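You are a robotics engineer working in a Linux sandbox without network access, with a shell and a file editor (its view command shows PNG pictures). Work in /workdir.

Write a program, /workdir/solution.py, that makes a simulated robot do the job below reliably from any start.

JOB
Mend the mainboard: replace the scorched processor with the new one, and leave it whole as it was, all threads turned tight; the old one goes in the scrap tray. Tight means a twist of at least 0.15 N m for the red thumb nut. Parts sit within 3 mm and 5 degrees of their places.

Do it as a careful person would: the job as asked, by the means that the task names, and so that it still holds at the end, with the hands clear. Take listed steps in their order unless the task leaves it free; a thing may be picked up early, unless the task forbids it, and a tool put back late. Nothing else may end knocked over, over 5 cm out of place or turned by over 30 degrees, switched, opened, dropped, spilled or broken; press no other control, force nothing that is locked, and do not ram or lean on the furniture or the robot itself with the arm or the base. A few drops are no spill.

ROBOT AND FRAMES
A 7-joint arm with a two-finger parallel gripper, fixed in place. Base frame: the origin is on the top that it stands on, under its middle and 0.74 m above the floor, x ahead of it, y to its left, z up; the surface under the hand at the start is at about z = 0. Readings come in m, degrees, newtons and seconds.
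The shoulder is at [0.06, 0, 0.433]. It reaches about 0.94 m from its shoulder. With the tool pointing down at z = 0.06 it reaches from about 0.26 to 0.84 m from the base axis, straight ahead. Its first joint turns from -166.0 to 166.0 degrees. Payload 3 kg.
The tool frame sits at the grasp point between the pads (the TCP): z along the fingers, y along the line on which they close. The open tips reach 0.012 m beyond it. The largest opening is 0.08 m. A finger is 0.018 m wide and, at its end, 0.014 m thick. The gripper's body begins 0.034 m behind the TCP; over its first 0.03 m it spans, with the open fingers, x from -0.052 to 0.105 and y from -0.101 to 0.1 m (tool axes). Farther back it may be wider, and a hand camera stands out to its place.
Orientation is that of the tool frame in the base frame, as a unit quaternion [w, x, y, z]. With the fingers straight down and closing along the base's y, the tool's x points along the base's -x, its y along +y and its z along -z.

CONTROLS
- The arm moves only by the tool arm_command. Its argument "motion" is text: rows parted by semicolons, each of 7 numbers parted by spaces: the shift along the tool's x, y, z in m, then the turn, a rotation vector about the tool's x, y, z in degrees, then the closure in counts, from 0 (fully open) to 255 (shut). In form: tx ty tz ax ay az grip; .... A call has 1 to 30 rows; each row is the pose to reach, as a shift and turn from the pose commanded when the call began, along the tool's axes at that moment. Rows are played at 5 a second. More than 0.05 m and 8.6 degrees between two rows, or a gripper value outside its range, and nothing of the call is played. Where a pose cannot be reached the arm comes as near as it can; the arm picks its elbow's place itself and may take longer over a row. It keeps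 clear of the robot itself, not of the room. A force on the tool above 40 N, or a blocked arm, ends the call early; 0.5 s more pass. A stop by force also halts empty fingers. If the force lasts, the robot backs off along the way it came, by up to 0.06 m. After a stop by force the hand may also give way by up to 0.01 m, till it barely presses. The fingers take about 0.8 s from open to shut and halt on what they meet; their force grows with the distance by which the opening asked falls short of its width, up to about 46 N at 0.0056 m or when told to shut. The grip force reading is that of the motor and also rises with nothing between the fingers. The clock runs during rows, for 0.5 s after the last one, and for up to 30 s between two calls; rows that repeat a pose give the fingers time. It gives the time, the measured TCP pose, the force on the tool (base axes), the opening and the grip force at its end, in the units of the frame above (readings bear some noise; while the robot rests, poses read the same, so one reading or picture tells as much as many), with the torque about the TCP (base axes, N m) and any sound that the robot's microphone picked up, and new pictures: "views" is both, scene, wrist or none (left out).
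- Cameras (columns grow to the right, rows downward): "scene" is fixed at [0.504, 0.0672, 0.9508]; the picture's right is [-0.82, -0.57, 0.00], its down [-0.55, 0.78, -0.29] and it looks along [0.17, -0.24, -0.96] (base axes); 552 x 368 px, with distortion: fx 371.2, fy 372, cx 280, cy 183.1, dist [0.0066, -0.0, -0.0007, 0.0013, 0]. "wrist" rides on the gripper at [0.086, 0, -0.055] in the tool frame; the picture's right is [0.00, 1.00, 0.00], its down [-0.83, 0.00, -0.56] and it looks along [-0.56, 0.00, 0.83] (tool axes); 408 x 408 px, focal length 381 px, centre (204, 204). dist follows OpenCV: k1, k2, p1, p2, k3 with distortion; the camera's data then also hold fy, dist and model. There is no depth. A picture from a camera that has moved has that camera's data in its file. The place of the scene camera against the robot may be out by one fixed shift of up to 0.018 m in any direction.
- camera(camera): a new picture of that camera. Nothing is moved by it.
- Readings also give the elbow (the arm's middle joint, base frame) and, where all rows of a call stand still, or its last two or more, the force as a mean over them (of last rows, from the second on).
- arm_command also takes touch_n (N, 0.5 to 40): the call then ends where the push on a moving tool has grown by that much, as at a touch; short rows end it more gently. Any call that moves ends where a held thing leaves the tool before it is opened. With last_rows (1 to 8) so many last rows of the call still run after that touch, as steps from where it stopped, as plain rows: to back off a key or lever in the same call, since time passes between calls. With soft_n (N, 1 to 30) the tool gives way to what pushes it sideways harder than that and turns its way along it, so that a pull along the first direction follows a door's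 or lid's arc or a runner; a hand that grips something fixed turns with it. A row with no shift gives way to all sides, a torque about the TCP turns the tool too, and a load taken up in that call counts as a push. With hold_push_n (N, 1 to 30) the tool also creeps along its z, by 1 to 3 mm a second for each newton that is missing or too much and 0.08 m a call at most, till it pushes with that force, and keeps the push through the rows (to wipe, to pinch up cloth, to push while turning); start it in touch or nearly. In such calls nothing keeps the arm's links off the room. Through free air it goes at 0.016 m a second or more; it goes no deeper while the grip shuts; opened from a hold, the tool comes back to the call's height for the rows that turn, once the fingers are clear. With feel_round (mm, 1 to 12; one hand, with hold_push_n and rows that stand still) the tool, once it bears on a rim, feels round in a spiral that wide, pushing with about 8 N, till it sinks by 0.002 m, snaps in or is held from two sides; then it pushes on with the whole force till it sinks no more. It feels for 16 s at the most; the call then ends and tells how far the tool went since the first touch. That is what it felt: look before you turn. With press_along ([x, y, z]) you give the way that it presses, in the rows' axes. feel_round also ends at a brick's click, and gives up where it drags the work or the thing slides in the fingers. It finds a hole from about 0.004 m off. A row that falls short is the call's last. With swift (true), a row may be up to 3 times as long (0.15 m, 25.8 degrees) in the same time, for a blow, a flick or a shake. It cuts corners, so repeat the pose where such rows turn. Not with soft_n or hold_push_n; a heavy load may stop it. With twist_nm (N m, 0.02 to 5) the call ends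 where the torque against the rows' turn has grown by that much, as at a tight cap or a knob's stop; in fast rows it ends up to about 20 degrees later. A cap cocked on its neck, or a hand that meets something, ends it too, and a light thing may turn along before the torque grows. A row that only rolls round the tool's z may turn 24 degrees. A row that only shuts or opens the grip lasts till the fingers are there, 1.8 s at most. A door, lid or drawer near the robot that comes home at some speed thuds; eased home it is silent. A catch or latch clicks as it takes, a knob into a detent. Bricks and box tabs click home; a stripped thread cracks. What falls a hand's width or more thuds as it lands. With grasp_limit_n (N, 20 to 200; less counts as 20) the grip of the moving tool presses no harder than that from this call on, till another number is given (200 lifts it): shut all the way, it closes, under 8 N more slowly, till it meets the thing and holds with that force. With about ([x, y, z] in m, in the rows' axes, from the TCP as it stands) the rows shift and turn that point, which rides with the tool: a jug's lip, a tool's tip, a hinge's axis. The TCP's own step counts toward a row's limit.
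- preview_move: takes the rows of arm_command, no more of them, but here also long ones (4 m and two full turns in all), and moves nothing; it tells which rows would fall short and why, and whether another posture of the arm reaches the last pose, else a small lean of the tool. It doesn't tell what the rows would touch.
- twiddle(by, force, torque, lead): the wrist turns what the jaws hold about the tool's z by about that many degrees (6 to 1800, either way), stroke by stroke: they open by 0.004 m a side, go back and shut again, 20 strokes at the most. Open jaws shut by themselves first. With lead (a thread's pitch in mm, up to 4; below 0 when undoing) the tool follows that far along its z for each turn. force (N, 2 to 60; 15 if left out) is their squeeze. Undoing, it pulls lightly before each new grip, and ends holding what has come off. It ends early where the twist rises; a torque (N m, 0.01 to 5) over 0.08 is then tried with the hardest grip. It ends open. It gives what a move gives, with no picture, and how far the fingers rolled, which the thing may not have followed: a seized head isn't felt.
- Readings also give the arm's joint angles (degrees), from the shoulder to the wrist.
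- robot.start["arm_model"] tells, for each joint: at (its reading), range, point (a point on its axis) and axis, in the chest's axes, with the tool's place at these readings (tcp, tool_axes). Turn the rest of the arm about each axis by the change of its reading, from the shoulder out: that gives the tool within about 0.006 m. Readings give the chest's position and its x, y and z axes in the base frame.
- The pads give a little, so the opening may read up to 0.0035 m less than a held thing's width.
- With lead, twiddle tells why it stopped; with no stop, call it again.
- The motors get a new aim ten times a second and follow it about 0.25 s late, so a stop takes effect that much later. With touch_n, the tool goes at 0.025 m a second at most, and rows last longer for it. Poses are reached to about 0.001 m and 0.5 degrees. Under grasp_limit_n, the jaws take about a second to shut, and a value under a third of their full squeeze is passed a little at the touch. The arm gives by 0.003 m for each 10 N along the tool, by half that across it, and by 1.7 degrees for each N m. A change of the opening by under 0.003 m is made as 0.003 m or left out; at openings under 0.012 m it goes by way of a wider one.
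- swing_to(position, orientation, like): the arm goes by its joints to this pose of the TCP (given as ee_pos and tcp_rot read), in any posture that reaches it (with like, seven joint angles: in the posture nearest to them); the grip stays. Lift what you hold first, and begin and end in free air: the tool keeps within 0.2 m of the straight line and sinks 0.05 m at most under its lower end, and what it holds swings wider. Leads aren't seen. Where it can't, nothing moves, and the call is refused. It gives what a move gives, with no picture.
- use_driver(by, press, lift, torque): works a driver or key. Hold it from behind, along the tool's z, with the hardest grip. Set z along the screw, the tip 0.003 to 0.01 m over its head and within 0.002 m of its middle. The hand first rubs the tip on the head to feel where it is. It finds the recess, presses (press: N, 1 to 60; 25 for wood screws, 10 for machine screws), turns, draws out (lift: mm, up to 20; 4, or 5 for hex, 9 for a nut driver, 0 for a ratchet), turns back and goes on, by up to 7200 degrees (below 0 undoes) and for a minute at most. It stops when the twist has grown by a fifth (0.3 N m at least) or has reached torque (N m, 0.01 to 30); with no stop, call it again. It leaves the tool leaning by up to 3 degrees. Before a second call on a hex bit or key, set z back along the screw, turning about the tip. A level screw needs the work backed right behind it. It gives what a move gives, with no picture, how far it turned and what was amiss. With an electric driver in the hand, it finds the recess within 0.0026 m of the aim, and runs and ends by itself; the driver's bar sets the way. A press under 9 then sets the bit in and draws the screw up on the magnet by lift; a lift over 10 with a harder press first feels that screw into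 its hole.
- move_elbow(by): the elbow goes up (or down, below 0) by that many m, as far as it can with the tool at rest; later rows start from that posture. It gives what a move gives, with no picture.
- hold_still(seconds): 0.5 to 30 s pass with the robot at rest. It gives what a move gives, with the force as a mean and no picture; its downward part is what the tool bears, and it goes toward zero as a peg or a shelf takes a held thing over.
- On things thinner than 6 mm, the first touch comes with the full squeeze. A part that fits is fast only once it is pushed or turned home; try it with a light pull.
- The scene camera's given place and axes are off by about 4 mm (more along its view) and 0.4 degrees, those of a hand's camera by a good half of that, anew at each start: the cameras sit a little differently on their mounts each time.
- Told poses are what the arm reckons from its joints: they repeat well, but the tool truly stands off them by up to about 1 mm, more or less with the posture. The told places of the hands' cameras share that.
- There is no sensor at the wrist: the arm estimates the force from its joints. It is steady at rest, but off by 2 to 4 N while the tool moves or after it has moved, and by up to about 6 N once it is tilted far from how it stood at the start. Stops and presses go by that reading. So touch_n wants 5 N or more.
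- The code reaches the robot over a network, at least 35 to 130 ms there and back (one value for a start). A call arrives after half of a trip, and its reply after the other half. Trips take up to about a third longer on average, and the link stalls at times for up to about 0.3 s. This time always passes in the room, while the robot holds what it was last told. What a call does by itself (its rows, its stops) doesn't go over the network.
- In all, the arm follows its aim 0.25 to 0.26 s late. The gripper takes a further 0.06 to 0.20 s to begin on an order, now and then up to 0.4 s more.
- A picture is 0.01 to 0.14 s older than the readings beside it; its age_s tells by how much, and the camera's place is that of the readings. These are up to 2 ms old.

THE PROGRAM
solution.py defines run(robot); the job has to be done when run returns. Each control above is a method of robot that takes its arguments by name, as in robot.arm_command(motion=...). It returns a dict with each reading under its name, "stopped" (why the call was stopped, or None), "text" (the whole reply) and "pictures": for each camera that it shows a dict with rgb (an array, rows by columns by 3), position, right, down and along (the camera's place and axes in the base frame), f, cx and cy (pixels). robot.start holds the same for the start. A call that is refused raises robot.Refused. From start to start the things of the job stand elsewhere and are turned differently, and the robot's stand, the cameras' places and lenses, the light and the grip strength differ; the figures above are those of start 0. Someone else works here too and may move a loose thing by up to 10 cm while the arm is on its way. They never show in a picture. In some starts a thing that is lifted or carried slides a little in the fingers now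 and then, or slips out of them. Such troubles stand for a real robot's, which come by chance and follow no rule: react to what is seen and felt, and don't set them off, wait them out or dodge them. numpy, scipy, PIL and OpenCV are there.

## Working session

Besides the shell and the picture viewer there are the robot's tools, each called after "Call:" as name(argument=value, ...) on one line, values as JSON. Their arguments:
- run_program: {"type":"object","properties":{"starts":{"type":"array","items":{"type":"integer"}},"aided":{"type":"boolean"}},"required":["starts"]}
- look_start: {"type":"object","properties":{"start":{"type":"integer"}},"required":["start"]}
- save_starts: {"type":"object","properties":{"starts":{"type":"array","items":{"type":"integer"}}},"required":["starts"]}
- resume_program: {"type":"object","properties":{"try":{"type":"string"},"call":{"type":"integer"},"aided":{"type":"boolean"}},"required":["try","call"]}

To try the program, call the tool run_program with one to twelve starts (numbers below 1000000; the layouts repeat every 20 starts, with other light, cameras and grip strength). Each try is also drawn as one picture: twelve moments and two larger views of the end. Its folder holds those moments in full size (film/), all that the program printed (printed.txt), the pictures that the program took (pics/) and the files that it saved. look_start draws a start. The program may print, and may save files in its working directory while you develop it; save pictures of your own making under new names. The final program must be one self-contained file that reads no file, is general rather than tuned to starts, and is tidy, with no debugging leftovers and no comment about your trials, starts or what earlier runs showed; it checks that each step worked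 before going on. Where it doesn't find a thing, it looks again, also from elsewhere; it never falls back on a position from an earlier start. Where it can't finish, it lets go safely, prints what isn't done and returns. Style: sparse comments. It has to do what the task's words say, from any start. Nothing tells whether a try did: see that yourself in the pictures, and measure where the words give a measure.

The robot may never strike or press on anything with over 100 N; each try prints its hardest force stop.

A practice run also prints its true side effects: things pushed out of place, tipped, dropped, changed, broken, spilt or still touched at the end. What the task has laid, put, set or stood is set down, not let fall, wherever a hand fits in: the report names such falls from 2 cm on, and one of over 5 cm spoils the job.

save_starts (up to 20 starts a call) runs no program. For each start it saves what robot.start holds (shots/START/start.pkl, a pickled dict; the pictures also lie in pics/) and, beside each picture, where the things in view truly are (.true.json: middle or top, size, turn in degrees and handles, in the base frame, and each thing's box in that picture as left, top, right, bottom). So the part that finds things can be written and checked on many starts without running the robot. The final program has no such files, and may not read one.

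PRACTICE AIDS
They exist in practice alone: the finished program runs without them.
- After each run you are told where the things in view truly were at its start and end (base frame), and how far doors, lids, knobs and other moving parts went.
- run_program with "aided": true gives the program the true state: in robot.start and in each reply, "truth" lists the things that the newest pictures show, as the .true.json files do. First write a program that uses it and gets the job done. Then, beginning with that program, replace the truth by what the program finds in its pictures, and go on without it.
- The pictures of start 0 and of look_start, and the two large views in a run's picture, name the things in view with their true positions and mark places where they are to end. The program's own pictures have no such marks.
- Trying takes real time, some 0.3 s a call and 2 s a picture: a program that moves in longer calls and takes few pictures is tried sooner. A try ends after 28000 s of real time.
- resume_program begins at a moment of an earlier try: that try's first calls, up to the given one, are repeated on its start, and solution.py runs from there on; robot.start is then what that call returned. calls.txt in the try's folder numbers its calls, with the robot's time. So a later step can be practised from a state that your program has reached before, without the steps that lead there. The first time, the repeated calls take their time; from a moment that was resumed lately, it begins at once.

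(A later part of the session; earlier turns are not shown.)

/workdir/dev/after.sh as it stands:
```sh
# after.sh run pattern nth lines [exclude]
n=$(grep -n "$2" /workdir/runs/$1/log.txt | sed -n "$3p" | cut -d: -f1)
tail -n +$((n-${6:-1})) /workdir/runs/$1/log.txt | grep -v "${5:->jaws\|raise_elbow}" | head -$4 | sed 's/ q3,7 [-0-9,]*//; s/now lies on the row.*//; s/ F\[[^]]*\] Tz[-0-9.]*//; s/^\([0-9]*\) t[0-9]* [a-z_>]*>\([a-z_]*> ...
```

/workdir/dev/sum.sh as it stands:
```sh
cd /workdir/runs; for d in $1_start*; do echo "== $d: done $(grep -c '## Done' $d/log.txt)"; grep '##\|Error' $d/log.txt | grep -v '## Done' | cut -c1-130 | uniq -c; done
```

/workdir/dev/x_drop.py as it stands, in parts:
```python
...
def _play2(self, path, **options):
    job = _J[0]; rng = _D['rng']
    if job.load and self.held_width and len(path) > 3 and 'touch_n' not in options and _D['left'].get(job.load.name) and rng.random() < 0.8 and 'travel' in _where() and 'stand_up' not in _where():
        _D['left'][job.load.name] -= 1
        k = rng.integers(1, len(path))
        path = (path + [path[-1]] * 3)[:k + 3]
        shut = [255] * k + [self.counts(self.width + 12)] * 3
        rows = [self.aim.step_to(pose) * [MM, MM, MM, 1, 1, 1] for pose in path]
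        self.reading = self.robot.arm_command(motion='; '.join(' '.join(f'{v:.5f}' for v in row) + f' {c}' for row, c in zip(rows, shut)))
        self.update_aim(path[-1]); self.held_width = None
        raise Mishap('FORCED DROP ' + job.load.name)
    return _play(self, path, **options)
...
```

Call:
run_program(starts=[60,61,64,65,66,69,70,71,74,79,83,88], aided=true)

```text
start 60: the program ran to its end; ended at 965 s after 318 calls; force stops 0; side effects: none; picture: runs/018_start60/film.png
truly, at the start (base frame, m): processor middle [0.725, -0.085, 0.018], turned 180.0 degrees; finned cooler middle [0.63, -0.253, 0.04], turned -180.0 degrees; red thumb nut middle [0.68, -0.253, 0.051], turned -180.0 degrees; red thumb nut middle [0.58, -0.253, 0.051], turned -180.0 degrees; scrap tray top [0.527, -0.094, 0.004], turned -158.0 degrees; dimmer cover middle [0.297, -0.345, 0.041], turned 180.0 degrees; cartridge fuse middle [0.37, -0.163, 0.011], turned -180.0 degrees; orange relay middle [0.235, -0.227, 0.014], turned 180.0 degrees; ring choke middle [0.3, -0.175, 0.007], turned -180.0 degrees; fuse rest middle [0.37, -0.14, 0.005], turned 180.0 degrees; cartridge fuse middle [0.37, -0.119, 0.011], turned -180.0 degrees; triac module middle [0.235, -0.175, 0.017], turned 180.0 degrees; mainboard middle [0.63, -0.245, 0.02], turned -180.0 degrees; leaflet middle [0.66, -0.539, 0.133], turned 180.0 degrees; ring choke middle [0.3, -0.115, 0.007], turned -180.0 degrees; scrap tray middle [0.527, -0.094, 0.011], turned -158.0 degrees
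truly, at the end (base frame, m): finned cooler middle [0.631, -0.252, 0.04], turned 180.0 degrees; red thumb nut middle [0.7, -0.357, 0.019], turned 78.0 degrees; scorched processor middle [0.525, -0.095, 0.007], turned -83.0 degrees; scrap tray top [0.526, -0.092, 0.004], turned -159.0 degrees; mainboard middle [0.63, -0.245, 0.02], turned 180.0 degrees; scrap tray middle [0.526, -0.092, 0.011], turned -159.0 degrees; chip stand middle [0.725, -0.085, 0.008], turned 180.0 degrees; orange fuse carton middle [0.835, -0.25, 0.009], turned -90.0 degrees; leaflet middle [0.66, -0.539, 0.133], turned 180.0 degrees; white triac carton middle [0.835, -0.12, 0.009], turned -90.0 degrees; blue mailer right inner wall middle [0.929, -0.159, 0.002], turned to 0.0 degrees (shut 90.0, open 0.0); dimmer cover middle [0.297, -0.345, 0.041], turned 180.0 degrees; blue mailer right wall top middle [0.962, -0.159, 0.002], turned to 0.0 degrees (shut 90.0, open 0.0); blue mailer right back ear middle [1.005, -0.245, 0.002], turned to 0.0 degrees (shut 90.0, open 0.0)
truly, parts that move: blue mailer right inner wall turns from 90 (shut) to 0 (open) degrees: 0 at the start, 0 to 0 on the way, 0 at the end; blue mailer right wall top turns from 90 (shut) to 0 (open) degrees: 0 at the start, 0 to 0 on the way, 0 at the end; blue mailer right back ear turns from 90 (shut) to 0 (open) degrees: 0 at the start, 0 to 0 on the way, 0 at the end; blue mailer right outer wall turns from 90 (shut) to 0 (open) degrees: -0 at the start, -0 to -0 on the way, -0 at the end; blue mailer right lid wing turns from 90 (shut) to 0 (open) degrees: 0 at the start, 0 to 0 on the way, 0 at the end; blue mailer right front ear turns from 90 (shut) to 0 (open) degrees: -0 at the start, -0 to -0 on the way, -0 at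 the end

start 61: the program ran to its end; ended at 1157 s after 329 calls; force stops 0; side effects: none; picture: runs/018_start61/film.png
truly, at the start (base frame, m): processor middle [0.675, -0.085, 0.018], turned 180.0 degrees; finned cooler middle [0.58, -0.253, 0.04], turned -180.0 degrees; red thumb nut middle [0.63, -0.253, 0.051], turned -180.0 degrees; red thumb nut middle [0.53, -0.253, 0.051], turned -180.0 degrees; scrap tray top [0.496, -0.099, 0.004], turned -93.0 degrees; dimmer cover middle [0.247, -0.345, 0.041], turned 180.0 degrees; leaflet middle [0.015, -0.539, 0.133], turned 180.0 degrees; cross screwdriver middle [0.015, -0.4, 0.015], turned -180.0 degrees; orange relay middle [0.185, -0.227, 0.014], turned 180.0 degrees; screw rack middle [0.015, -0.347, 0.006], turned 180.0 degrees; leaflet middle [0.61, -0.539, 0.133], turned 180.0 degrees
truly, at the end (base frame, m): processor middle [0.675, -0.085, 0.018], turned 180.0 degrees; finned cooler middle [0.627, -0.286, 0.034], turned 171.0 degrees; red thumb nut middle [0.632, -0.378, 0.019], turned -166.0 degrees; red thumb nut middle [0.594, -0.129, 0.019], turned -3.0 degrees; scorched processor middle [0.58, -0.254, 0.024], turned 180.0 degrees; scrap tray top [0.496, -0.099, 0.004], turned -93.0 degrees; mainboard middle [0.58, -0.246, 0.02], turned 180.0 degrees; orange fuse carton middle [0.785, -0.25, 0.009], turned -90.0 degrees; chip stand middle [0.675, -0.085, 0.008], turned 180.0 degrees; leaflet middle [0.61, -0.539, 0.133], turned 180.0 degrees; white triac carton middle [0.785, -0.12, 0.009], turned -90.0 degrees; scrap tray middle [0.496, -0.099, 0.011], turned -93.0 degrees; blue mailer right inner wall middle [0.879, -0.159, 0.002], turned to 0.0 degrees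 (shut 90.0, open 0.0); blue mailer right wall top middle [0.912, -0.159, 0.002], turned to 0.0 degrees (shut 90.0, open 0.0); blue mailer right back ear middle [0.955, -0.245, 0.002], turned to 0.0 degrees (shut 90.0, open 0.0); cartridge fuse middle [0.32, -0.163, 0.011], turned -180.0 degrees
truly, parts that move: blue mailer right inner wall turns from 90 (shut) to 0 (open) degrees: 0 at the start, 0 to 0 on the way, 0 at the end; blue mailer right wall top turns from 90 (shut) to 0 (open) degrees: 0 at the start, 0 to 0 on the way, 0 at the end; blue mailer right back ear turns from 90 (shut) to 0 (open) degrees: 0 at the start, 0 to 0 on the way, 0 at the end; blue mailer right outer wall turns from 90 (shut) to 0 (open) degrees: -0 at the start, -0 to -0 on the way, -0 at the end; blue mailer right lid wing turns from 90 (shut) to 0 (open) degrees: 0 at the start, 0 to 0 on the way, 0 at the end; blue mailer right front ear turns from 90 (shut) to 0 (open) degrees: -0 at the start, -0 to -0 on the way, -0 at the end

start 64: the program ran to its end; ended at 1077 s after 314 calls; force stops 0; side effects: none; picture: runs/018_start64/film.png
truly, at the start (base frame, m): processor middle [0.675, -0.085, 0.018], turned 180.0 degrees; finned cooler middle [0.58, -0.253, 0.04], turned -180.0 degrees; red thumb nut middle [0.63, -0.253, 0.051], turned -180.0 degrees; red thumb nut middle [0.53, -0.253, 0.051], turned -180.0 degrees; scrap tray top [0.51, -0.09, 0.004], turned 78.0 degrees; scrap tray middle [0.51, -0.09, 0.011], turned 78.0 degrees; mainboard middle [0.58, -0.245, 0.02], turned -180.0 degrees; chip stand middle [0.675, -0.085, 0.008], turned 180.0 degrees; cartridge fuse middle [0.32, -0.163, 0.011], turned -180.0 degrees; cartridge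 fuse middle [0.32, -0.119, 0.011], turned -180.0 degrees; fuse rest middle [0.32, -0.14, 0.005], turned 180.0 degrees; white triac carton middle [0.785, -0.12, 0.009], turned -90.0 degrees; orange fuse carton middle [0.785, -0.25, 0.009], turned -90.0 degrees; ring choke middle [0.25, -0.175, 0.007], turned -180.0 degrees; dimmer cover middle [0.247, -0.345, 0.041], turned 180.0 degrees; blue mailer right inner wall middle [0.879, -0.159, 0.002], turned to 0.0 degrees (shut 90.0, open 0.0)
truly, at the end (base frame, m): finned cooler middle [0.58, -0.252, 0.04], turned 180.0 degrees; red thumb nut middle [0.716, -0.191, 0.019], turned 133.0 degrees; red thumb nut middle [0.529, -0.377, 0.019], turned -8.0 degrees; scorched processor middle [0.51, -0.09, 0.007], turned -101.0 degrees; scrap tray top [0.51, -0.09, 0.004], turned 78.0 degrees; mainboard middle [0.579, -0.244, 0.02], turned 179.0 degrees; scrap tray middle [0.51, -0.09, 0.011], turned 78.0 degrees; chip stand middle [0.675, -0.085, 0.008], turned 180.0 degrees; orange fuse carton middle [0.785, -0.25, 0.009], turned -90.0 degrees; leaflet middle [0.61, -0.539, 0.133], turned 180.0 degrees; white triac carton middle [0.785, -0.12, 0.009], turned -90.0 degrees; cartridge fuse middle [0.32, -0.163, 0.011], turned -180.0 degrees; fuse rest middle [0.32, -0.14, 0.005], turned 180.0 degrees; cartridge fuse middle [0.32, -0.119, 0.011], turned -180.0 degrees; blue mailer right inner wall middle [0.879, -0.159, 0.002], turned to 0.0 degrees (shut 90.0, open 0.0); dimmer cover middle [0.247, -0.345, 0.041], turned 180.0 degrees
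truly, parts that move: blue mailer right inner wall turns from 90 (shut) to 0 (open) degrees: 0 at the start, 0 to 0 on the way, 0 at the end; blue mailer right wall top turns from 90 (shut) to 0 (open) degrees: 0 at the start, 0 to 0 on the way, 0 at the end; blue mailer right back ear turns from 90 (shut) to 0 (open) degrees: 0 at the start, 0 to 0 on the way, 0 at the end; blue mailer right outer wall turns from 90 (shut) to 0 (open) degrees: -0 at the start, -0 to -0 on the way, -0 at the end; blue mailer right lid wing turns from 90 (shut) to 0 (open) degrees: 0 at the start, 0 to 0 on the way, 0 at the end; blue mailer right front ear turns from 90 (shut) to 0 (open) degrees: -0 at the start, -0 to -0 on the way, -0 at the end

start 65: the program ran to its end; ended at 967 s after 296 calls; force stops 0; side effects: none; picture: runs/018_start65/film.png
truly, at the start (base frame, m): processor middle [0.725, -0.085, 0.018], turned 180.0 degrees; finned cooler middle [0.63, -0.253, 0.04], turned -180.0 degrees; red thumb nut middle [0.68, -0.253, 0.051], turned -180.0 degrees; red thumb nut middle [0.58, -0.253, 0.051], turned -180.0 degrees; scorched processor middle [0.63, -0.253, 0.024], turned 180.0 degrees; scrap tray top [0.578, -0.079, 0.004], turned -179.0 degrees; dimmer cover middle [0.297, -0.345, 0.041], turned 180.0 degrees; orange relay middle [0.235, -0.227, 0.014], turned 180.0 degrees; leaflet middle [0.065, -0.539, 0.133], turned 180.0 degrees; ring choke middle [0.3, -0.175, 0.007], turned -180.0 degrees; cartridge fuse middle [0.37, -0.163, 0.011], turned -180.0 degrees; fuse rest middle [0.37, -0.14, 0.005], turned 180.0 degrees; cartridge fuse middle [0.37, -0.119, 0.011], turned -180.0 degrees
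truly, at the end (base frame, m): finned cooler middle [0.631, -0.253, 0.04], turned -180.0 degrees; red thumb nut middle [0.705, -0.357, 0.019], turned 49.0 degrees; red thumb nut middle [0.639, -0.378, 0.019], turned -68.0 degrees; mainboard middle [0.63, -0.245, 0.02], turned -180.0 degrees; scrap tray middle [0.577, -0.079, 0.011], turned -179.0 degrees; chip stand middle [0.725, -0.083, 0.008], turned -177.0 degrees; leaflet middle [0.66, -0.539, 0.133], turned 180.0 degrees; white triac carton middle [0.835, -0.12, 0.009], turned -90.0 degrees; blue mailer right inner wall middle [0.929, -0.159, 0.002], turned to 0.0 degrees (shut 90.0, open 0.0); blue mailer right wall top middle [0.962, -0.159, 0.002], turned to 0.0 degrees (shut 90.0, open 0.0)
truly, parts that move: blue mailer right inner wall turns from 90 (shut) to 0 (open) degrees: 0 at the start, 0 to 0 on the way, 0 at the end; blue mailer right wall top turns from 90 (shut) to 0 (open) degrees: 0 at the start, 0 to 0 on the way, 0 at the end; blue mailer right back ear turns from 90 (shut) to 0 (open) degrees: 0 at the start, 0 to 0 on the way, 0 at the end; blue mailer right outer wall turns from 90 (shut) to 0 (open) degrees: -0 at the start, -0 to -0 on the way, -0 at the end; blue mailer right lid wing turns from 90 (shut) to 0 (open) degrees: 0 at the start, 0 to 0 on the way, 0 at the end; blue mailer right front ear turns from 90 (shut) to 0 (open) degrees: -0 at the start, -0 to -0 on the way, -0 at the end

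start 66: the program ran to its end; ended at 1009 s after 319 calls; force stops 0; side effects: none; picture: runs/018_start66/film.png
truly, at the start (base frame, m): processor middle [0.625, -0.085, 0.018], turned 180.0 degrees; finned cooler middle [0.53, -0.253, 0.04], turned -180.0 degrees; red thumb nut middle [0.58, -0.253, 0.051], turned -180.0 degrees; red thumb nut middle [0.48, -0.253, 0.051], turned -180.0 degrees; scrap tray top [0.518, -0.076, 0.004], turned -14.0 degrees; dimmer cover middle [0.197, -0.345, 0.041], turned 180.0 degrees; mainboard middle [0.53, -0.245, 0.02], turned -180.0 degrees; cartridge fuse middle [0.27, -0.163, 0.011], turned -180.0 degrees; fuse rest middle [0.27, -0.14, 0.005], turned 180.0 degrees; cartridge fuse middle [0.27, -0.119, 0.011], turned -180.0 degrees; ring choke middle [0.2, -0.175, 0.007], turned -180.0 degrees; leaflet middle [0.56, -0.539, 0.133], turned 180.0 degrees; orange relay middle [0.135, -0.227, 0.014], turned 180.0 degrees; ring choke middle [0.2, -0.115, 0.007], turned -180.0 degrees; scrap tray middle [0.518, -0.076, 0.011], turned -14.0 degrees; triac module middle [0.135, -0.175, 0.017], turned 180.0 degrees
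truly, at the end (base frame, m): processor middle [0.625, -0.085, 0.018], turned 180.0 degrees; finned cooler middle [0.664, -0.332, 0.014], turned 119.0 degrees; red thumb nut middle [0.659, -0.217, 0.019], turned -161.0 degrees; red thumb nut middle [0.479, -0.377, 0.019], turned -174.0 degrees; scorched processor middle [0.523, -0.079, 0.007], turned 84.0 degrees; scrap tray top [0.519, -0.072, 0.004], turned -12.0 degrees; mainboard middle [0.53, -0.244, 0.02], turned 179.0 degrees; scrap tray middle [0.519, -0.072, 0.011], turned -12.0 degrees; chip stand middle [0.625, -0.085, 0.008], turned 180.0 degrees; cartridge fuse middle [0.27, -0.119, 0.011], turned -180.0 degrees; fuse rest middle [0.27, -0.14, 0.005], turned 180.0 degrees; orange fuse carton middle [0.735, -0.25, 0.009], turned -90.0 degrees; white triac carton middle [0.735, -0.12, 0.009], turned -90.0 degrees; ring choke middle [0.2, -0.175, 0.007], turned -180.0 degrees; leaflet middle [0.56, -0.539, 0.133], turned 180.0 degrees; dimmer cover middle [0.197, -0.345, 0.041], turned 180.0 degrees
truly, parts that move: blue mailer right inner wall turns from 90 (shut) to 0 (open) degrees: 0 at the start, 0 to 0 on the way, 0 at the end; blue mailer right wall top turns from 90 (shut) to 0 (open) degrees: 0 at the start, 0 to 0 on the way, 0 at the end; blue mailer right back ear turns from 90 (shut) to 0 (open) degrees: 0 at the start, 0 to 0 on the way, 0 at the end; blue mailer right outer wall turns from 90 (shut) to 0 (open) degrees: -0 at the start, -0 to -0 on the way, -0 at the end; blue mailer right lid wing turns from 90 (shut) to 0 (open) degrees: 0 at the start, 0 to 0 on the way, 0 at the end; blue mailer right front ear turns from 90 (shut) to 0 (open) degrees: -0 at the start, -0 to -0 on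 the way, -0 at the end

start 69: the program ran to its end; ended at 1153 s after 396 calls; force stops 0; side effects: none; picture: runs/018_start69/film.png
truly, at the start (base frame, m): processor middle [0.725, -0.085, 0.018], turned 180.0 degrees; finned cooler middle [0.63, -0.253, 0.04], turned -180.0 degrees; red thumb nut middle [0.68, -0.253, 0.051], turned -180.0 degrees; red thumb nut middle [0.58, -0.253, 0.051], turned -180.0 degrees; scrap tray top [0.567, -0.075, 0.004], turned -126.0 degrees; scrap tray middle [0.567, -0.075, 0.011], turned -126.0 degrees; chip stand middle [0.725, -0.085, 0.008], turned 180.0 degrees; cartridge fuse middle [0.37, -0.119, 0.011], turned -180.0 degrees; fuse rest middle [0.37, -0.14, 0.005], turned 180.0 degrees; cartridge fuse middle [0.37, -0.163, 0.011], turned -180.0 degrees; ring choke middle [0.3, -0.115, 0.007], turned -180.0 degrees
truly, at the end (base frame, m): finned cooler middle [0.631, -0.252, 0.04], turned 180.0 degrees; red thumb nut middle [0.7, -0.359, 0.019], turned -132.0 degrees; red thumb nut middle [0.625, -0.377, 0.019], turned -24.0 degrees; scorched processor middle [0.569, -0.073, 0.007], turned -125.0 degrees; scrap tray top [0.567, -0.075, 0.004], turned -126.0 degrees; mainboard middle [0.63, -0.244, 0.02], turned 180.0 degrees; scrap tray middle [0.567, -0.075, 0.011], turned -126.0 degrees; chip stand middle [0.725, -0.085, 0.008], turned -180.0 degrees; orange fuse carton middle [0.835, -0.25, 0.009], turned -90.0 degrees; leaflet middle [0.66, -0.539, 0.133], turned 180.0 degrees; white triac carton middle [0.835, -0.12, 0.009], turned -90.0 degrees; cartridge fuse middle [0.37, -0.163, 0.011], turned -180.0 degrees; fuse rest middle [0.37, -0.14, 0.005], turned 180.0 degrees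; cartridge fuse middle [0.37, -0.119, 0.011], turned -180.0 degrees; blue mailer right inner wall middle [0.929, -0.159, 0.002], turned to 0.0 degrees (shut 90.0, open 0.0); dimmer cover middle [0.297, -0.345, 0.041], turned 180.0 degrees
truly, parts that move: blue mailer right inner wall turns from 90 (shut) to 0 (open) degrees: 0 at the start, 0 to 0 on the way, 0 at the end; blue mailer right wall top turns from 90 (shut) to 0 (open) degrees: 0 at the start, 0 to 0 on the way, 0 at the end; blue mailer right back ear turns from 90 (shut) to 0 (open) degrees: 0 at the start, 0 to 0 on the way, 0 at the end; blue mailer right outer wall turns from 90 (shut) to 0 (open) degrees: -0 at the start, -0 to -0 on the way, -0 at the end; blue mailer right lid wing turns from 90 (shut) to 0 (open) degrees: 0 at the start, 0 to 0 on the way, 0 at the end; blue mailer right front ear turns from 90 (shut) to 0 (open) degrees: -0 at the start, -0 to -0 on the way, -0 at the end

start 70: the program ran to its end; ended at 494 s after 170 calls; force stops 0; side effects: none; picture: runs/018_start70/film.png
truly, at the start (base frame, m): processor middle [0.575, -0.085, 0.018], turned 180.0 degrees; finned cooler middle [0.48, -0.253, 0.04], turned -180.0 degrees; red thumb nut middle [0.53, -0.253, 0.051], turned -180.0 degrees; red thumb nut middle [0.43, -0.253, 0.051], turned -180.0 degrees; scrap tray top [0.416, -0.091, 0.004], turned -125.0 degrees; scrap tray middle [0.416, -0.091, 0.011], turned -125.0 degrees; mainboard middle [0.48, -0.245, 0.02], turned -180.0 degrees; chip stand middle [0.575, -0.085, 0.008], turned 180.0 degrees; cartridge fuse middle [0.22, -0.163, 0.011], turned -180.0 degrees; cartridge fuse middle [0.22, -0.119, 0.011], turned -180.0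 degrees; fuse rest middle [0.22, -0.14, 0.005], turned 180.0 degrees; white triac carton middle [0.685, -0.12, 0.009], turned -90.0 degrees; ring choke middle [0.15, -0.175, 0.007], turned -180.0 degrees; orange fuse carton middle [0.685, -0.25, 0.009], turned -90.0 degrees; ring choke middle [0.15, -0.115, 0.007], turned -180.0 degrees; dimmer cover middle [0.147, -0.345, 0.041], turned 180.0 degrees
truly, at the end (base frame, m): processor middle [0.575, -0.085, 0.018], turned 180.0 degrees; finned cooler middle [0.475, -0.278, 0.04], turned -166.0 degrees; red thumb nut middle [0.524, -0.267, 0.051], turned 174.0 degrees; red thumb nut middle [0.517, -0.244, 0.028], turned -102.0 degrees; scorched processor middle [0.474, -0.261, 0.024], turned 174.0 degrees; scrap tray top [0.416, -0.091, 0.004], turned -125.0 degrees; mainboard middle [0.475, -0.254, 0.02], turned 174.0 degrees; chip stand middle [0.575, -0.085, 0.008], turned 180.0 degrees; orange fuse carton middle [0.685, -0.25, 0.009], turned -90.0 degrees; scrap tray middle [0.416, -0.091, 0.011], turned -125.0 degrees; white triac carton middle [0.685, -0.12, 0.009], turned -90.0 degrees; leaflet middle [0.51, -0.539, 0.133], turned 180.0 degrees; blue mailer right inner wall middle [0.779, -0.159, 0.002], turned to 0.0 degrees (shut 90.0, open 0.0); blue mailer right wall top middle [0.812, -0.159, 0.002], turned to 0.0 degrees (shut 90.0, open 0.0); blue mailer right outer wall middle [0.846, -0.159, 0.002], turned to -0.0 degrees (shut 90.0, open 0.0); fuse rest middle [0.22, -0.14, 0.005], turned 180.0 degrees
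truly, parts that move: blue mailer right inner wall turns from 90 (shut) to 0 (open) degrees: 0 at the start, 0 to 0 on the way, 0 at the end; blue mailer right wall top turns from 90 (shut) to 0 (open) degrees: 0 at the start, 0 to 0 on the way, 0 at the end; blue mailer right outer wall turns from 90 (shut) to 0 (open) degrees: -0 at the start, -0 to -0 on the way, -0 at the end; blue mailer right back ear turns from 90 (shut) to 0 (open) degrees: 0 at the start, 0 to 0 on the way, 0 at the end; blue mailer right front ear turns from 90 (shut) to 0 (open) degrees: -0 at the start, -0 to -0 on the way, -0 at the end

start 71: the program ran to its end; ended at 959 s after 266 calls; force stops 0; side effects: none; picture: runs/018_start71/film.png
truly, at the start (base frame, m): processor middle [0.725, -0.185, 0.018], turned 180.0 degrees; finned cooler middle [0.63, -0.353, 0.04], turned -180.0 degrees; red thumb nut middle [0.68, -0.353, 0.051], turned -180.0 degrees; red thumb nut middle [0.58, -0.353, 0.051], turned -180.0 degrees; scrap tray top [0.523, -0.178, 0.004], turned 167.0 degrees; scrap tray middle [0.523, -0.178, 0.011], turned 167.0 degrees; chip stand middle [0.725, -0.185, 0.008], turned 180.0 degrees; cartridge fuse middle [0.37, -0.219, 0.011], turned -180.0 degrees; fuse rest middle [0.37, -0.24, 0.005], turned 180.0 degrees; cartridge fuse middle [0.37, -0.263, 0.011], turned -180.0 degrees; ring choke middle [0.3, -0.215, 0.007], turned 180.0 degrees; white triac carton middle [0.835, -0.22, 0.009], turned -90.0 degrees; mainboard middle [0.63, -0.345, 0.02], turned 180.0 degrees; ring choke middle [0.3, -0.275, 0.007], turned 180.0 degrees
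truly, at the end (base frame, m): processor middle [0.725, -0.185, 0.018], turned 180.0 degrees; finned cooler middle [0.631, -0.353, 0.04], turned -180.0 degrees; red thumb nut middle [0.791, -0.298, 0.01], turned -98.0 degrees; red thumb nut middle [0.58, -0.476, 0.019], turned -135.0 degrees; scrap tray top [0.523, -0.178, 0.004], turned 167.0 degrees; orange fuse carton middle [0.835, -0.35, 0.009], turned -90.0 degrees; white triac carton middle [0.835, -0.22, 0.009], turned -90.0 degrees; chip stand middle [0.725, -0.185, 0.008], turned 180.0 degrees; blue mailer right inner wall middle [0.929, -0.259, 0.002], turned to 0.0 degrees (shut 90.0, open 0.0); mainboard middle [0.63, -0.344, 0.02], turned 180.0 degrees; blue mailer right wall top middle [0.962, -0.259, 0.002], turned to 0.0 degrees (shut 90.0, open 0.0); blue mailer right outer wall middle [0.996, -0.259, 0.002], turned to -0.0 degrees (shut 90.0, open 0.0); blue mailer right back ear middle [1.005, -0.345, 0.002], turned to 0.0 degrees (shut 90.0, open 0.0); blue mailer right front ear middle [1.005, -0.173, 0.002], turned to -0.0 degrees (shut 90.0, open 0.0); blue mailer right lid wing middle [1.016, -0.432, 0.002], turned to 0.0 degrees (shut 90.0, open 0.0); scrap tray middle [0.523, -0.178, 0.011], turned 167.0 degrees
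truly, parts that move: blue mailer right inner wall turns from 90 (shut) to 0 (open) degrees: 0 at the start, 0 to 0 on the way, 0 at the end; blue mailer right wall top turns from 90 (shut) to 0 (open) degrees: 0 at the start, 0 to 0 on the way, 0 at the end; blue mailer right back ear turns from 90 (shut) to 0 (open) degrees: 0 at the start, 0 to 0 on the way, 0 at the end; blue mailer right outer wall turns from 90 (shut) to 0 (open) degrees: -0 at the start, -0 to -0 on the way, -0 at the end; blue mailer right front ear turns from 90 (shut) to 0 (open) degrees: -0 at the start, -0 to -0 on the way, -0 at the end; blue mailer right lid wing turns from 90 (shut) to 0 (open) degrees: 0 at the start, 0 to 0 on the way, 0 at the end

start 74: the program ran to its end; ended at 1092 s after 366 calls; force stops 0; side effects: none; picture: runs/018_start74/film.png
truly, at the start (base frame, m): processor middle [0.625, -0.085, 0.018], turned 180.0 degrees; finned cooler middle [0.53, -0.253, 0.04], turned -180.0 degrees; red thumb nut middle [0.58, -0.253, 0.051], turned -180.0 degrees; red thumb nut middle [0.48, -0.253, 0.051], turned -180.0 degrees; scrap tray top [0.371, -0.26, 0.004], turned -21.0 degrees; scrap tray middle [0.371, -0.26, 0.011], turned -21.0 degrees; mainboard middle [0.53, -0.245, 0.02], turned -180.0 degrees; leaflet middle [0.56, -0.539, 0.133], turned 180.0 degrees; dimmer cover middle [0.197, -0.345, 0.041], turned 180.0 degrees; cartridge fuse middle [0.27, -0.163, 0.011], turned -180.0 degrees; fuse rest middle [0.27, -0.14, 0.005], turned 180.0 degrees; cartridge fuse middle [0.27, -0.119, 0.011], turned -180.0 degrees; ring choke middle [0.2, -0.175, 0.007], turned -180.0 degrees; orange fuse carton middle [0.735, -0.25, 0.009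], turned -90.0 degrees; orange relay middle [0.135, -0.227, 0.014], turned 180.0 degrees; chip stand middle [0.625, -0.085, 0.008], turned 180.0 degrees
truly, at the end (base frame, m): finned cooler middle [0.531, -0.255, 0.04], turned -180.0 degrees; red thumb nut middle [0.65, -0.169, 0.019], turned 155.0 degrees; red thumb nut middle [0.513, -0.12, 0.019], turned 32.0 degrees; scorched processor middle [0.381, -0.259, 0.007], turned -29.0 degrees; scrap tray top [0.371, -0.26, 0.004], turned -21.0 degrees; mainboard middle [0.53, -0.246, 0.02], turned 180.0 degrees; scrap tray middle [0.371, -0.26, 0.011], turned -21.0 degrees; chip stand middle [0.625, -0.085, 0.008], turned 180.0 degrees; orange fuse carton middle [0.735, -0.25, 0.009], turned -90.0 degrees; leaflet middle [0.56, -0.539, 0.133], turned 180.0 degrees; white triac carton middle [0.735, -0.12, 0.009], turned -90.0 degrees; cartridge fuse middle [0.27, -0.163, 0.011], turned -180.0 degrees; fuse rest middle [0.27, -0.14, 0.005], turned 180.0 degrees; cartridge fuse middle [0.27, -0.119, 0.011], turned -180.0 degrees; blue mailer right inner wall middle [0.829, -0.159, 0.002], turned to 0.0 degrees (shut 90.0, open 0.0); dimmer cover middle [0.197, -0.345, 0.041], turned 180.0 degrees
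truly, parts that move: blue mailer right inner wall turns from 90 (shut) to 0 (open) degrees: 0 at the start, 0 to 0 on the way, 0 at the end; blue mailer right wall top turns from 90 (shut) to 0 (open) degrees: 0 at the start, 0 to 0 on the way, 0 at the end; blue mailer right outer wall turns from 90 (shut) to 0 (open) degrees: -0 at the start, -0 to -0 on the way, -0 at the end; blue mailer right back ear turns from 90 (shut) to 0 (open) degrees: 0 at the start, 0 to 0 on the way, 0 at the end; blue mailer right front ear turns from 90 (shut) to 0 (open) degrees: -0 at the start, -0 to -0 on the way, -0 at the end; blue mailer right lid wing turns from 90 (shut) to 0 (open) degrees: 0 at the start, 0 to 0 on the way, 0 at the end

start 79: the program ran to its end; ended at 965 s after 288 calls; force stops 0; side effects: none; picture: runs/018_start79/film.png
truly, at the start (base frame, m): processor middle [0.775, -0.185, 0.018], turned 180.0 degrees; finned cooler middle [0.68, -0.353, 0.04], turned -180.0 degrees; red thumb nut middle [0.73, -0.353, 0.051], turned -180.0 degrees; red thumb nut middle [0.63, -0.353, 0.051], turned -180.0 degrees; scrap tray top [0.599, -0.201, 0.004], turned 176.0 degrees; cartridge fuse middle [0.42, -0.219, 0.011], turned -180.0 degrees; scrap tray middle [0.599, -0.201, 0.011], turned 176.0 degrees; fuse rest middle [0.42, -0.24, 0.005], turned 180.0 degrees; cartridge fuse middle [0.42, -0.263, 0.011], turned -180.0 degrees; ring choke middle [0.35, -0.215, 0.007], turned -180.0 degrees; ring choke middle [0.35, -0.275, 0.007], turned -180.0 degrees; triac module middle [0.285, -0.275, 0.017], turned 180.0 degrees
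truly, at the end (base frame, m): finned cooler middle [0.679, -0.351, 0.04], turned 179.0 degrees; red thumb nut middle [0.677, -0.129, 0.019], turned -103.0 degrees; red thumb nut middle [0.657, -0.523, 0.019], turned -37.0 degrees; mainboard middle [0.679, -0.343, 0.02], turned 180.0 degrees; chip stand middle [0.775, -0.185, 0.008], turned 180.0 degrees; leaflet middle [0.71, -0.639, 0.133], turned 180.0 degrees; white triac carton middle [0.885, -0.22, 0.009], turned -90.0 degrees; blue mailer right inner wall middle [0.979, -0.259, 0.002], turned to 0.0 degrees (shut 90.0, open 0.0); dimmer cover middle [0.347, -0.445, 0.041], turned 180.0 degrees; blue mailer right wall top middle [1.012, -0.259, 0.002], turned to 0.0 degrees (shut 90.0, open 0.0)
truly, parts that move: blue mailer right inner wall turns from 90 (shut) to 0 (open) degrees: 0 at the start, 0 to 0 on the way, 0 at the end; blue mailer right wall top turns from 90 (shut) to 0 (open) degrees: 0 at the start, 0 to 0 on the way, 0 at the end; blue mailer right back ear turns from 90 (shut) to 0 (open) degrees: 0 at the start, 0 to 0 on the way, 0 at the end; blue mailer right outer wall turns from 90 (shut) to 0 (open) degrees: -0 at the start, -0 to -0 on the way, -0 at the end; blue mailer right front ear turns from 90 (shut) to 0 (open) degrees: -0 at the start, -0 to -0 on the way, -0 at the end

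start 83: the program ran to its end; ended at 1117 s after 335 calls; force stops 0; side effects: none; picture: runs/018_start83/film.png
truly, at the start (base frame, m): processor middle [0.625, -0.135, 0.018], turned 180.0 degrees; finned cooler middle [0.53, -0.303, 0.04], turned -180.0 degrees; red thumb nut middle [0.58, -0.303, 0.051], turned -180.0 degrees; red thumb nut middle [0.48, -0.303, 0.051], turned -180.0 degrees; scrap tray top [0.503, -0.105, 0.004], turned -178.0 degrees; scrap tray middle [0.503, -0.105, 0.011], turned -178.0 degrees; chip stand middle [0.625, -0.135, 0.008], turned 180.0 degrees; white triac carton middle [0.735, -0.17, 0.009], turned -90.0 degrees; cartridge fuse middle [0.27, -0.169, 0.011], turned -180.0 degrees; mainboard middle [0.53, -0.295, 0.02], turned -180.0 degrees
truly, at the end (base frame, m): finned cooler middle [0.53, -0.302, 0.04], turned 180.0 degrees; red thumb nut middle [0.656, -0.264, 0.019], turned 87.0 degrees; red thumb nut middle [0.581, -0.427, 0.019], turned 152.0 degrees; scorched processor middle [0.504, -0.117, 0.007], turned -177.0 degrees; scrap tray top [0.503, -0.105, 0.004], turned -178.0 degrees; mainboard middle [0.53, -0.295, 0.02], turned 180.0 degrees; chip stand middle [0.625, -0.135, 0.008], turned -180.0 degrees; scrap tray middle [0.503, -0.105, 0.011], turned -178.0 degrees; orange fuse carton middle [0.735, -0.3, 0.009], turned -90.0 degrees; leaflet middle [0.56, -0.589, 0.133], turned 180.0 degrees; white triac carton middle [0.735, -0.17, 0.009], turned -90.0 degrees; cartridge fuse middle [0.27, -0.213, 0.011], turned -180.0 degrees; fuse rest middle [0.27, -0.19, 0.005], turned 180.0 degrees; cartridge fuse middle [0.27, -0.169, 0.011], turned -180.0 degrees; blue mailer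 right inner wall middle [0.829, -0.209, 0.002], turned to 0.0 degrees (shut 90.0, open 0.0); dimmer cover middle [0.197, -0.395, 0.041], turned 180.0 degrees
truly, parts that move: blue mailer right inner wall turns from 90 (shut) to 0 (open) degrees: 0 at the start, 0 to 0 on the way, 0 at the end; blue mailer right wall top turns from 90 (shut) to 0 (open) degrees: 0 at the start, 0 to 0 on the way, 0 at the end; blue mailer right lid wing turns from 90 (shut) to 0 (open) degrees: 0 at the start, 0 to 0 on the way, 0 at the end; blue mailer right back ear turns from 90 (shut) to 0 (open) degrees: 0 at the start, 0 to 0 on the way, 0 at the end; blue mailer right outer wall turns from 90 (shut) to 0 (open) degrees: -0 at the start, -0 to -0 on the way, -0 at the end; blue mailer right front ear turns from 90 (shut) to 0 (open) degrees: -0 at the start, -0 to -0 on the way, -0 at the end

start 88: the program ran to its end; ended at 990 s after 266 calls; force stops 0; side effects: none; picture: runs/018_start88/film.png
truly, at the start (base frame, m): processor middle [0.625, -0.135, 0.018], turned 180.0 degrees; finned cooler middle [0.53, -0.303, 0.04], turned -180.0 degrees; red thumb nut middle [0.58, -0.303, 0.051], turned -180.0 degrees; red thumb nut middle [0.48, -0.303, 0.051], turned -180.0 degrees; scrap tray top [0.44, -0.144, 0.004], turned 2.0 degrees; mainboard middle [0.53, -0.295, 0.02], turned -180.0 degrees; cartridge fuse middle [0.27, -0.213, 0.011], turned -180.0 degrees; scrap tray middle [0.44, -0.144, 0.011], turned 2.0 degrees; cartridge fuse middle [0.27, -0.169, 0.011], turned -180.0 degrees; fuse rest middle [0.27, -0.19, 0.005], turned 180.0 degrees; dimmer cover middle [0.197, -0.395, 0.041], turned 180.0 degrees; ring choke middle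 [0.2, -0.225, 0.007], turned -180.0 degrees; ring choke middle [0.2, -0.165, 0.007], turned -180.0 degrees; orange relay middle [0.135, -0.277, 0.014], turned 180.0 degrees; triac module middle [0.135, -0.225, 0.017], turned 180.0 degrees; chip stand middle [0.625, -0.135, 0.008], turned 180.0 degrees
truly, at the end (base frame, m): processor middle [0.625, -0.135, 0.018], turned 180.0 degrees; finned cooler middle [0.536, -0.32, 0.045], turned -179.0 degrees; red thumb nut middle [0.65, -0.246, 0.019], turned -109.0 degrees; red thumb nut middle [0.58, -0.427, 0.019], turned 101.0 degrees; scorched processor middle [0.53, -0.302, 0.024], turned -180.0 degrees; scrap tray top [0.44, -0.144, 0.004], turned 2.0 degrees; leaflet middle [0.59, -0.604, 0.133], turned 180.0 degrees; orange fuse carton middle [0.736, -0.3, 0.009], turned -91.0 degrees; mainboard middle [0.53, -0.294, 0.02], turned 180.0 degrees; blue mailer right lid wing middle [0.916, -0.382, 0.002], turned to 0.0 degrees (shut 90.0, open 0.0); leaflet middle [1.01, -0.596, 0.133], turned 180.0 degrees; blue mailer right back ear middle [0.905, -0.295, 0.002], turned to 0.0 degrees (shut 90.0, open 0.0); blue mailer right inner wall middle [0.829, -0.209, 0.002], turned to 0.0 degrees (shut 90.0, open 0.0); white triac carton middle [0.735, -0.17, 0.009], turned -90.0 degrees; blue mailer tuck flap middle [1.02, -0.463, 0.002], turned to -0.0 degrees (shut 90.0, open 0.0); blue mailer right wall top middle [0.862, -0.209, 0.002], turned to 0.0 degrees (shut 90.0, open 0.0)
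truly, parts that move: blue mailer right inner wall turns from 90 (shut) to 0 (open) degrees: 0 at the start, 0 to 0 on the way, 0 at the end; blue mailer right wall top turns from 90 (shut) to 0 (open) degrees: 0 at the start, 0 to 0 on the way, 0 at the end; blue mailer right lid wing turns from 90 (shut) to 0 (open) degrees: 0 at the start, 0 to 0 on the way, 0 at the end; blue mailer right back ear turns from 90 (shut) to 0 (open) degrees: 0 at the start, 0 to 0 on the way, 0 at the end; blue mailer right outer wall turns from 90 (shut) to 0 (open) degrees: -0 at the start, -0 to -0 on the way, -0 at the end; blue mailer right front ear turns from 90 (shut) to 0 (open) degrees: -0 at the start, -0 to -0 on the way, -0 at the end; blue mailer tuck flap turns from 90 (shut) to 0 (open) degrees: -0 at the start, -0 to -0 on the way, -0 at the end; blue mailer lid turns from 90 (shut) to 0 (open) degrees: -0 at the start, -0 to -0 on the way, -0 at the end
```

```bash
cd /workdir; sh dev/sum.sh 018 | sed 's/## Mishap: //; s/   */ /' | cut -c1-100 | tr '\n' ';' | sed 's/==/\n==/g; s/FORCED DROP/FD/g; s/processor/p/g'; echo; grep -c "thumb nut .* 180 \[" runs/018_*/log.txt
```

```text
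== 018_start60: done 7; 2 FD first nut; 2 FD second nut; 3 FD cooler; 2 FD scorched p;
== 018_start61: done 3; 2 FD first nut; 2 FD second nut; 2 FD cooler; 10 the hand met something beside the cooler; 1 ## Stopped: it went wrong too often. Not done: lift off the cooler; put the scorched p in;
== 018_start64: done 7; 2 FD first nut; 2 FD second nut; 3 FD cooler; 1 FD scorched p; 2 FD new p; 1 the new p needs a new grip;
== 018_start65: done 7; 2 FD second nut; 3 FD cooler; 1 FD scorched p; 2 FD new p;
== 018_start66: done 4; 2 FD first nut; 2 FD second nut; 1 FD cooler; 2 FD scorched p; 1 ## Stopped: the scorched p is nowhere to be seen. Not done: put the scorched p in;
== 018_start69: done 7; 2 FD first nut; 2 FD second nut; 3 FD cooler; 1 FD scorched p; 2 FD new p; 6 the new p needs a new grip;
== 018_start70: done 1; 2 FD first nut; 1 the hand met something beside the first nut; 1 the fingers did not get the first nut; 8 the hand met something beside the first nut; 1 ## Stopped: it went wrong too often. Not done: take off the first nut; take off the second nut; l;
== 018_start71: done 2; 2 FD first nut; 2 FD second nut; 10 a pose was out of reach; 1 ## Stopped: it went wrong too often. Not done: take off the second nut; lift off the cooler; put ;
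== 018_start74: done 7; 2 FD first nut; 1 FD second nut; 3 FD cooler; 1 FD scorched p; 2 FD new p; 1 the fingers did not get the new p; 1 the new p needs a new grip;
== 018_start79: done 7; 2 FD first nut; 3 FD cooler; 1 the part slipped out of the fingers; 1 FD scorched p; 2 FD new p;
== 018_start83: done 7; 2 FD first nut; 2 FD second nut; 3 FD cooler; 1 FD scorched p; 2 the part slipped out of the fingers; 1 FD new p;
== 018_start88: done 3; 1 FD first nut; 2 the hand met something beside the first nut; 1 FD first nut; 2 FD second nut; 1 FD cooler; 1 the hand met something beside the cooler; 10 a pose was out of reach; 1 ## Stopped: it went wrong too often. Not done: lift off the cooler; put the scorched p in;
runs/018_start60/log.txt:1
runs/018_start61/log.txt:0
runs/018_start64/log.txt:0
runs/018_start65/log.txt:0
runs/018_start66/log.txt:0
runs/018_start69/log.txt:0
runs/018_start70/log.txt:0
runs/018_start71/log.txt:0
runs/018_start74/log.txt:0
runs/018_start79/log.txt:1
runs/018_start83/log.txt:2
runs/018_start88/log.txt:1
```

```bash
cd /workdir; X='>jaws\|raise_elbow\|\*.*/2[35] first\|fit search\|PIC'; sh dev/after.sh 018_start61 'beside the cooler' 1 34 "$X\|travel" 10; echo; sh dev/after.sh 018_start66 'DROP scorched' 2 16 "$X\|travel"; echo;  sh dev/after.sh 018_start71 'out of reach' 1 10 "$X" 6; echo;  sh dev/after.sh 018_start88 'beside the cooler' 1 20 "$X" 10
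```

```text
 fit cross_bearing COOLER 0.95/249 [ 623.52 -290.98 23.39] y-6.63 tl24.9 *0/4 first 0.95
 fit measure COOLER 0.87/200 [ 623.22 -290.34 23.74] y-6.35 tl24.1 *0/1 first 0.87
259 close_on>feel {'touch_n': 7} [ 631.7 -276.9 58.4] y-6.4 tl24.1 w64.0/0.4 stopped in row 10: TOUCH 
260 close_on>feel {'touch_n': 5} [ 631.9 -276.9 57.5] y-6.3 tl24.1 w64.0/1.0 stopped in row 4: TOUCH 
261 close_on>feel {'touch_n': 5} [ 631.6 -276.8 57.4] y-6.5 tl24.1 w64.0/0.4 stopped in row 3: TOUCH 
262 pick>close_on [ 638.6 -266.8 87.7] y-6.3 tl24.1 w64.0/0.0 
## Mishap: the hand met something beside the cooler
 T finned cooler [ 627. -285. 36.] 169.0 25 [0.003, 0.068]
 fit measure COOLER 0.86/200 [ 623.92 -290.51 23.05] y-6.54 tl24.8 *0/1 first 0.86
266 close_on>feel {'touch_n': 7} [ 632.7 -276.9 56.8] y-6.4 tl24.9 w64.0/0.8 stopped in row 10: TOUCH 
267 close_on>feel {'touch_n': 5} [ 632.2 -276.8 56.4] y-6.4 tl24.9 w64.0/0.9 stopped in row 4: TOUCH 
268 pick>close_on [ 639.2 -265.2 87.2] y-6.4 tl25.0 w64.0/0.1 
## Mishap: the hand met something beside the cooler
 T finned cooler [ 628. -285. 34.] 172.0 27 [0.007, 0.062]
 fit cross_bearing COOLER 0.95/267 [ 625.63 -292.26 22.22] y173.86 tl27.7 *0/1 first 0.95
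 fit cross_bearing COOLER 0.95/267 [ 625.63 -292.26 22.22] y173.86 tl27.7 *0/4 first 0.95
 fit measure COOLER 0.89/214 [ 625.61 -292.24 22.11] y-6.10 tl27.1 *0/1 first 0.89
278 close_on>feel {'touch_n': 7} [ 631.3 -274.7 56.1] y-6.1 tl27.2 w64.2/1.8 stopped in row 10: TOUCH 
279 close_on>feel {'touch_n': 5} [ 631.4 -274.9 55.8] y-6.1 tl27.1 w64.0/0.9 stopped in row 4: TOUCH 
280 pick>close_on [ 633.9 -261.9 84.1] y-6.0 tl27.1 w64.0/0.0 
## Mishap: the hand met something beside the cooler
 fit measure COOLER 0.89/214 [ 625.34 -292.07 22.04] y-5.61 tl26.7 *0/1 first 0.89
284 close_on>feel {'touch_n': 7} [ 630.8 -275.2 57.9] y-5.8 tl26.5 w64.0/0.1 stopped in row 10: TOUCH 
285 close_on>feel {'touch_n': 5} [ 630.3 -275. 56.8] y-5.8 tl26.6 w64.0/0.1 stopped in row 3: TOUCH 
286 close_on>feel {'touch_n': 5} [ 630.5 -275. 56.7] y-5.8 tl26.6 w64.0/0.5 stopped in row 3: TOUCH 
287 pick>close_on [ 634.4 -262.1 85.3] y-5.8 tl26.6 w64.0/0.0 
## Mishap: the hand met something beside the cooler
 T mainboard [ 580. -246. 20.] 180.0 0 [0.0, 0.041]
 fit measure COOLER 0.89/214 [ 625.76 -292.24 21.85] y-6.59 tl27.5 *0/1 first 0.89
291 close_on>feel {'touch_n': 7} [ 630.4 -274.9 55.6] y-6.7 tl27.5 w64.0/0.8 stopped in row 10: TOUCH 
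292 close_on>feel {'touch_n': 5} [ 630.4 -274.9 55.5] y-6.7 tl27.5 w64.0/0.5 stopped in row 3: TOUCH 
293 pick>close_on [ 633.8 -261.1 84.1] y-6.7 tl27.5 w64.0/0.0 
## Mishap: the hand met something beside the cooler
 fit measure COOLER 0.88/214 [ 625.85 -292.47 21.88] y-6.58 tl27.6 *0/1 first 0.88

## Mishap: FORCED DROP scorched processor
 T scorched processor [523. -79. 7.] 84.0 180 [0.004, 0.009]
 fit measure TRAY 0.82/66 [518.94 -67.64 -0.3 ] y168.44 tl0.0 *4/5 first 0.70
 fit cross_bearing CHIP 0.96/192 [624.64 -85.65 14.84] y0.52 tl1.6 *0/1 first 0.96
 fit cross_bearing CHIP 0.96/192 [624.64 -85.65 14.84] y0.52 tl1.6 *0/1 first 0.96
 fit cross_bearing CHIP 0.94/192 [624.51 -85.78 14.75] y0.03 tl1.4 *0/1 first 0.94
 fit cross_bearing CHIP 0.94/192 [624.51 -85.78 14.75] y0.03 tl1.4 *0/1 first 0.94
 fit cross_bearing CHIP 0.53/192 [522.73 -79.48 7.93] y84.58 tl2.9 *0/1 first 0.53
 fit measure CHIP 0.94/72 [522.86 -79.99 9.8 ] y84.46 tl179.6 *0/1 first 0.94
 fit cross_bearing CHIP 0.93/192 [624.45 -85.91 14.73] y-0.15 tl0.8 *0/1 first 0.93
 fit cross_bearing CHIP 0.93/192 [624.45 -85.91 14.73] y-0.15 tl0.8 *0/1 first 0.93
 fit cross_bearing CHIP 0.55/192 [522.66 -79.5 7.69] y84.47 tl2.8 *0/1 first 0.55
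 fit cross_bearing CHIP 0.91/192 [623.65 -86.2 15.23] y0.40 tl1.5 *0/1 first 0.91
 fit cross_bearing CHIP 0.91/192 [623.65 -86.2 15.23] y0.40 tl1.5 *0/1 first 0.91
 fit cross_bearing CHIP 0.56/192 [522.21 -79.91 8.45] y84.48 tl2.7 *0/1 first 0.56
 fit measure CHIP 0.93/96 [522.82 -79.59 9.96] y84.26 tl177.1 *0/1 first 0.93

 fit survey BOARD 0.92/283 [ 631.14 -353.41 0.64] y-0.19 tl0.1 *0/1 first 0.92
 fit survey BOARD 0.94/288 [ 630.86 -353.23 0.24] y-0.19 tl0.1 *0/1 first 0.94
 fit survey BOARD 0.94/241 [ 630.89 -353.41 0.23] y-0.12 tl0.2 *0/1 first 0.94
 fit survey BOARD 0.92/242 [ 630.97 -353.13 0.13] y-0.13 tl0.3 *0/1 first 0.92
## Done: find the mainboard
==== STEP 1 at call 13
15 gaze>travel [ 453.5 -253.7 369.6] y-29.1 tl0.3 w79.9/0.1 
18 over_board>travel [ 581.1 -353. 122.5] y-1.6 tl0.3 w35.6/0.1 
 fit watch_board BOARD 0.97/257 [ 630.36 -353.35 0.23] y-0.23 tl0.0 *0/1 first 0.97
 fit engage NUT 0.84/95 [ 580.34 -353.23 31.74] y-0.23 tl0.0 *0/3 first 0.84

 fit cross_bearing COOLER 0.70/267 [ 535.17 -308.15 39.5 ] y2.39 tl52.1 *1/4 first 0.48
244 measure>travel [ 535.1 -308.7 115. ] y2.4 tl0.3 w63.8/0.0 
 fit measure COOLER 0.84/215 [ 535.28 -308.73 39.07] y2.14 tl56.1 *0/1 first 0.84
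246 close_on>travel [ 535. -366.4 78.1] y2.1 tl56.1 w63.8/0.1 
247 close_on>feel {'touch_n': 7} [ 534.7 -349.9 66.7] y1.8 tl55.9 w63.8/0.0 stopped in row 8: TOUCH 
248 close_on>feel {'touch_n': 5} [ 535. -349.7 66.7] y2.0 tl55.7 w63.7/0.1 stopped in row 4: TOUCH 
249 pick>close_on [ 534.8 -366.7 78.2] y1.9 tl55.8 w63.8/0.1 
## Mishap: the hand met something beside the cooler
250 measure>travel [ 535.1 -308.8 113.9] y1.9 tl0.0 w63.8/0.0 
 T finned cooler [ 536. -320. 45.] -179.0 52 [0.013, 0.078]
252 gaze>travel [ 465.3 -269.8 189.9] y-30.0 tl0.0 w63.8/0.0 
254 gaze>travel [ 658.5 -454. 184.9] y-90.0 tl0.0 w63.8/0.1 
 fit cross_bearing COOLER 0.66/264 [ 699.35 -498.52 6. ] y-1.12 tl41.1 *1/3 first 0.64
256 measure>travel [ 689.3 -487.8 102.5] y-19.6 tl0.2 w63.8/0.1 out of reach, approached as far as the arm can: row 12 (row 12: the arm is stretched; short by 0.006 m and
## Mishap: a pose was out of reach
257 measure>travel [ 689.6 -487.8 101.2] y-18.4 tl0.2 w63.8/0.1 out of reach, approached as far as the arm can: row 3 (row 3: the arm is stretched; short by 0.008 m and 5
## Mishap: a pose was out of reach
258 measure>travel [ 689.1 -488.3 100.6] y-16.9 tl0.2 w63.8/0.2 out of reach, approached as far as the arm can: row 3 (row 3: the arm is stretched; short by 0.007 m and 4
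## Mishap: a pose was out of reach
259 measure>travel [ 689.7 -488.5 99.8] y-16.6 tl0.4 w63.8/0.1 out of reach, approached as far as the arm can: row 3 (row 3: the arm is stretched; short by 0.012 m and 7.
```

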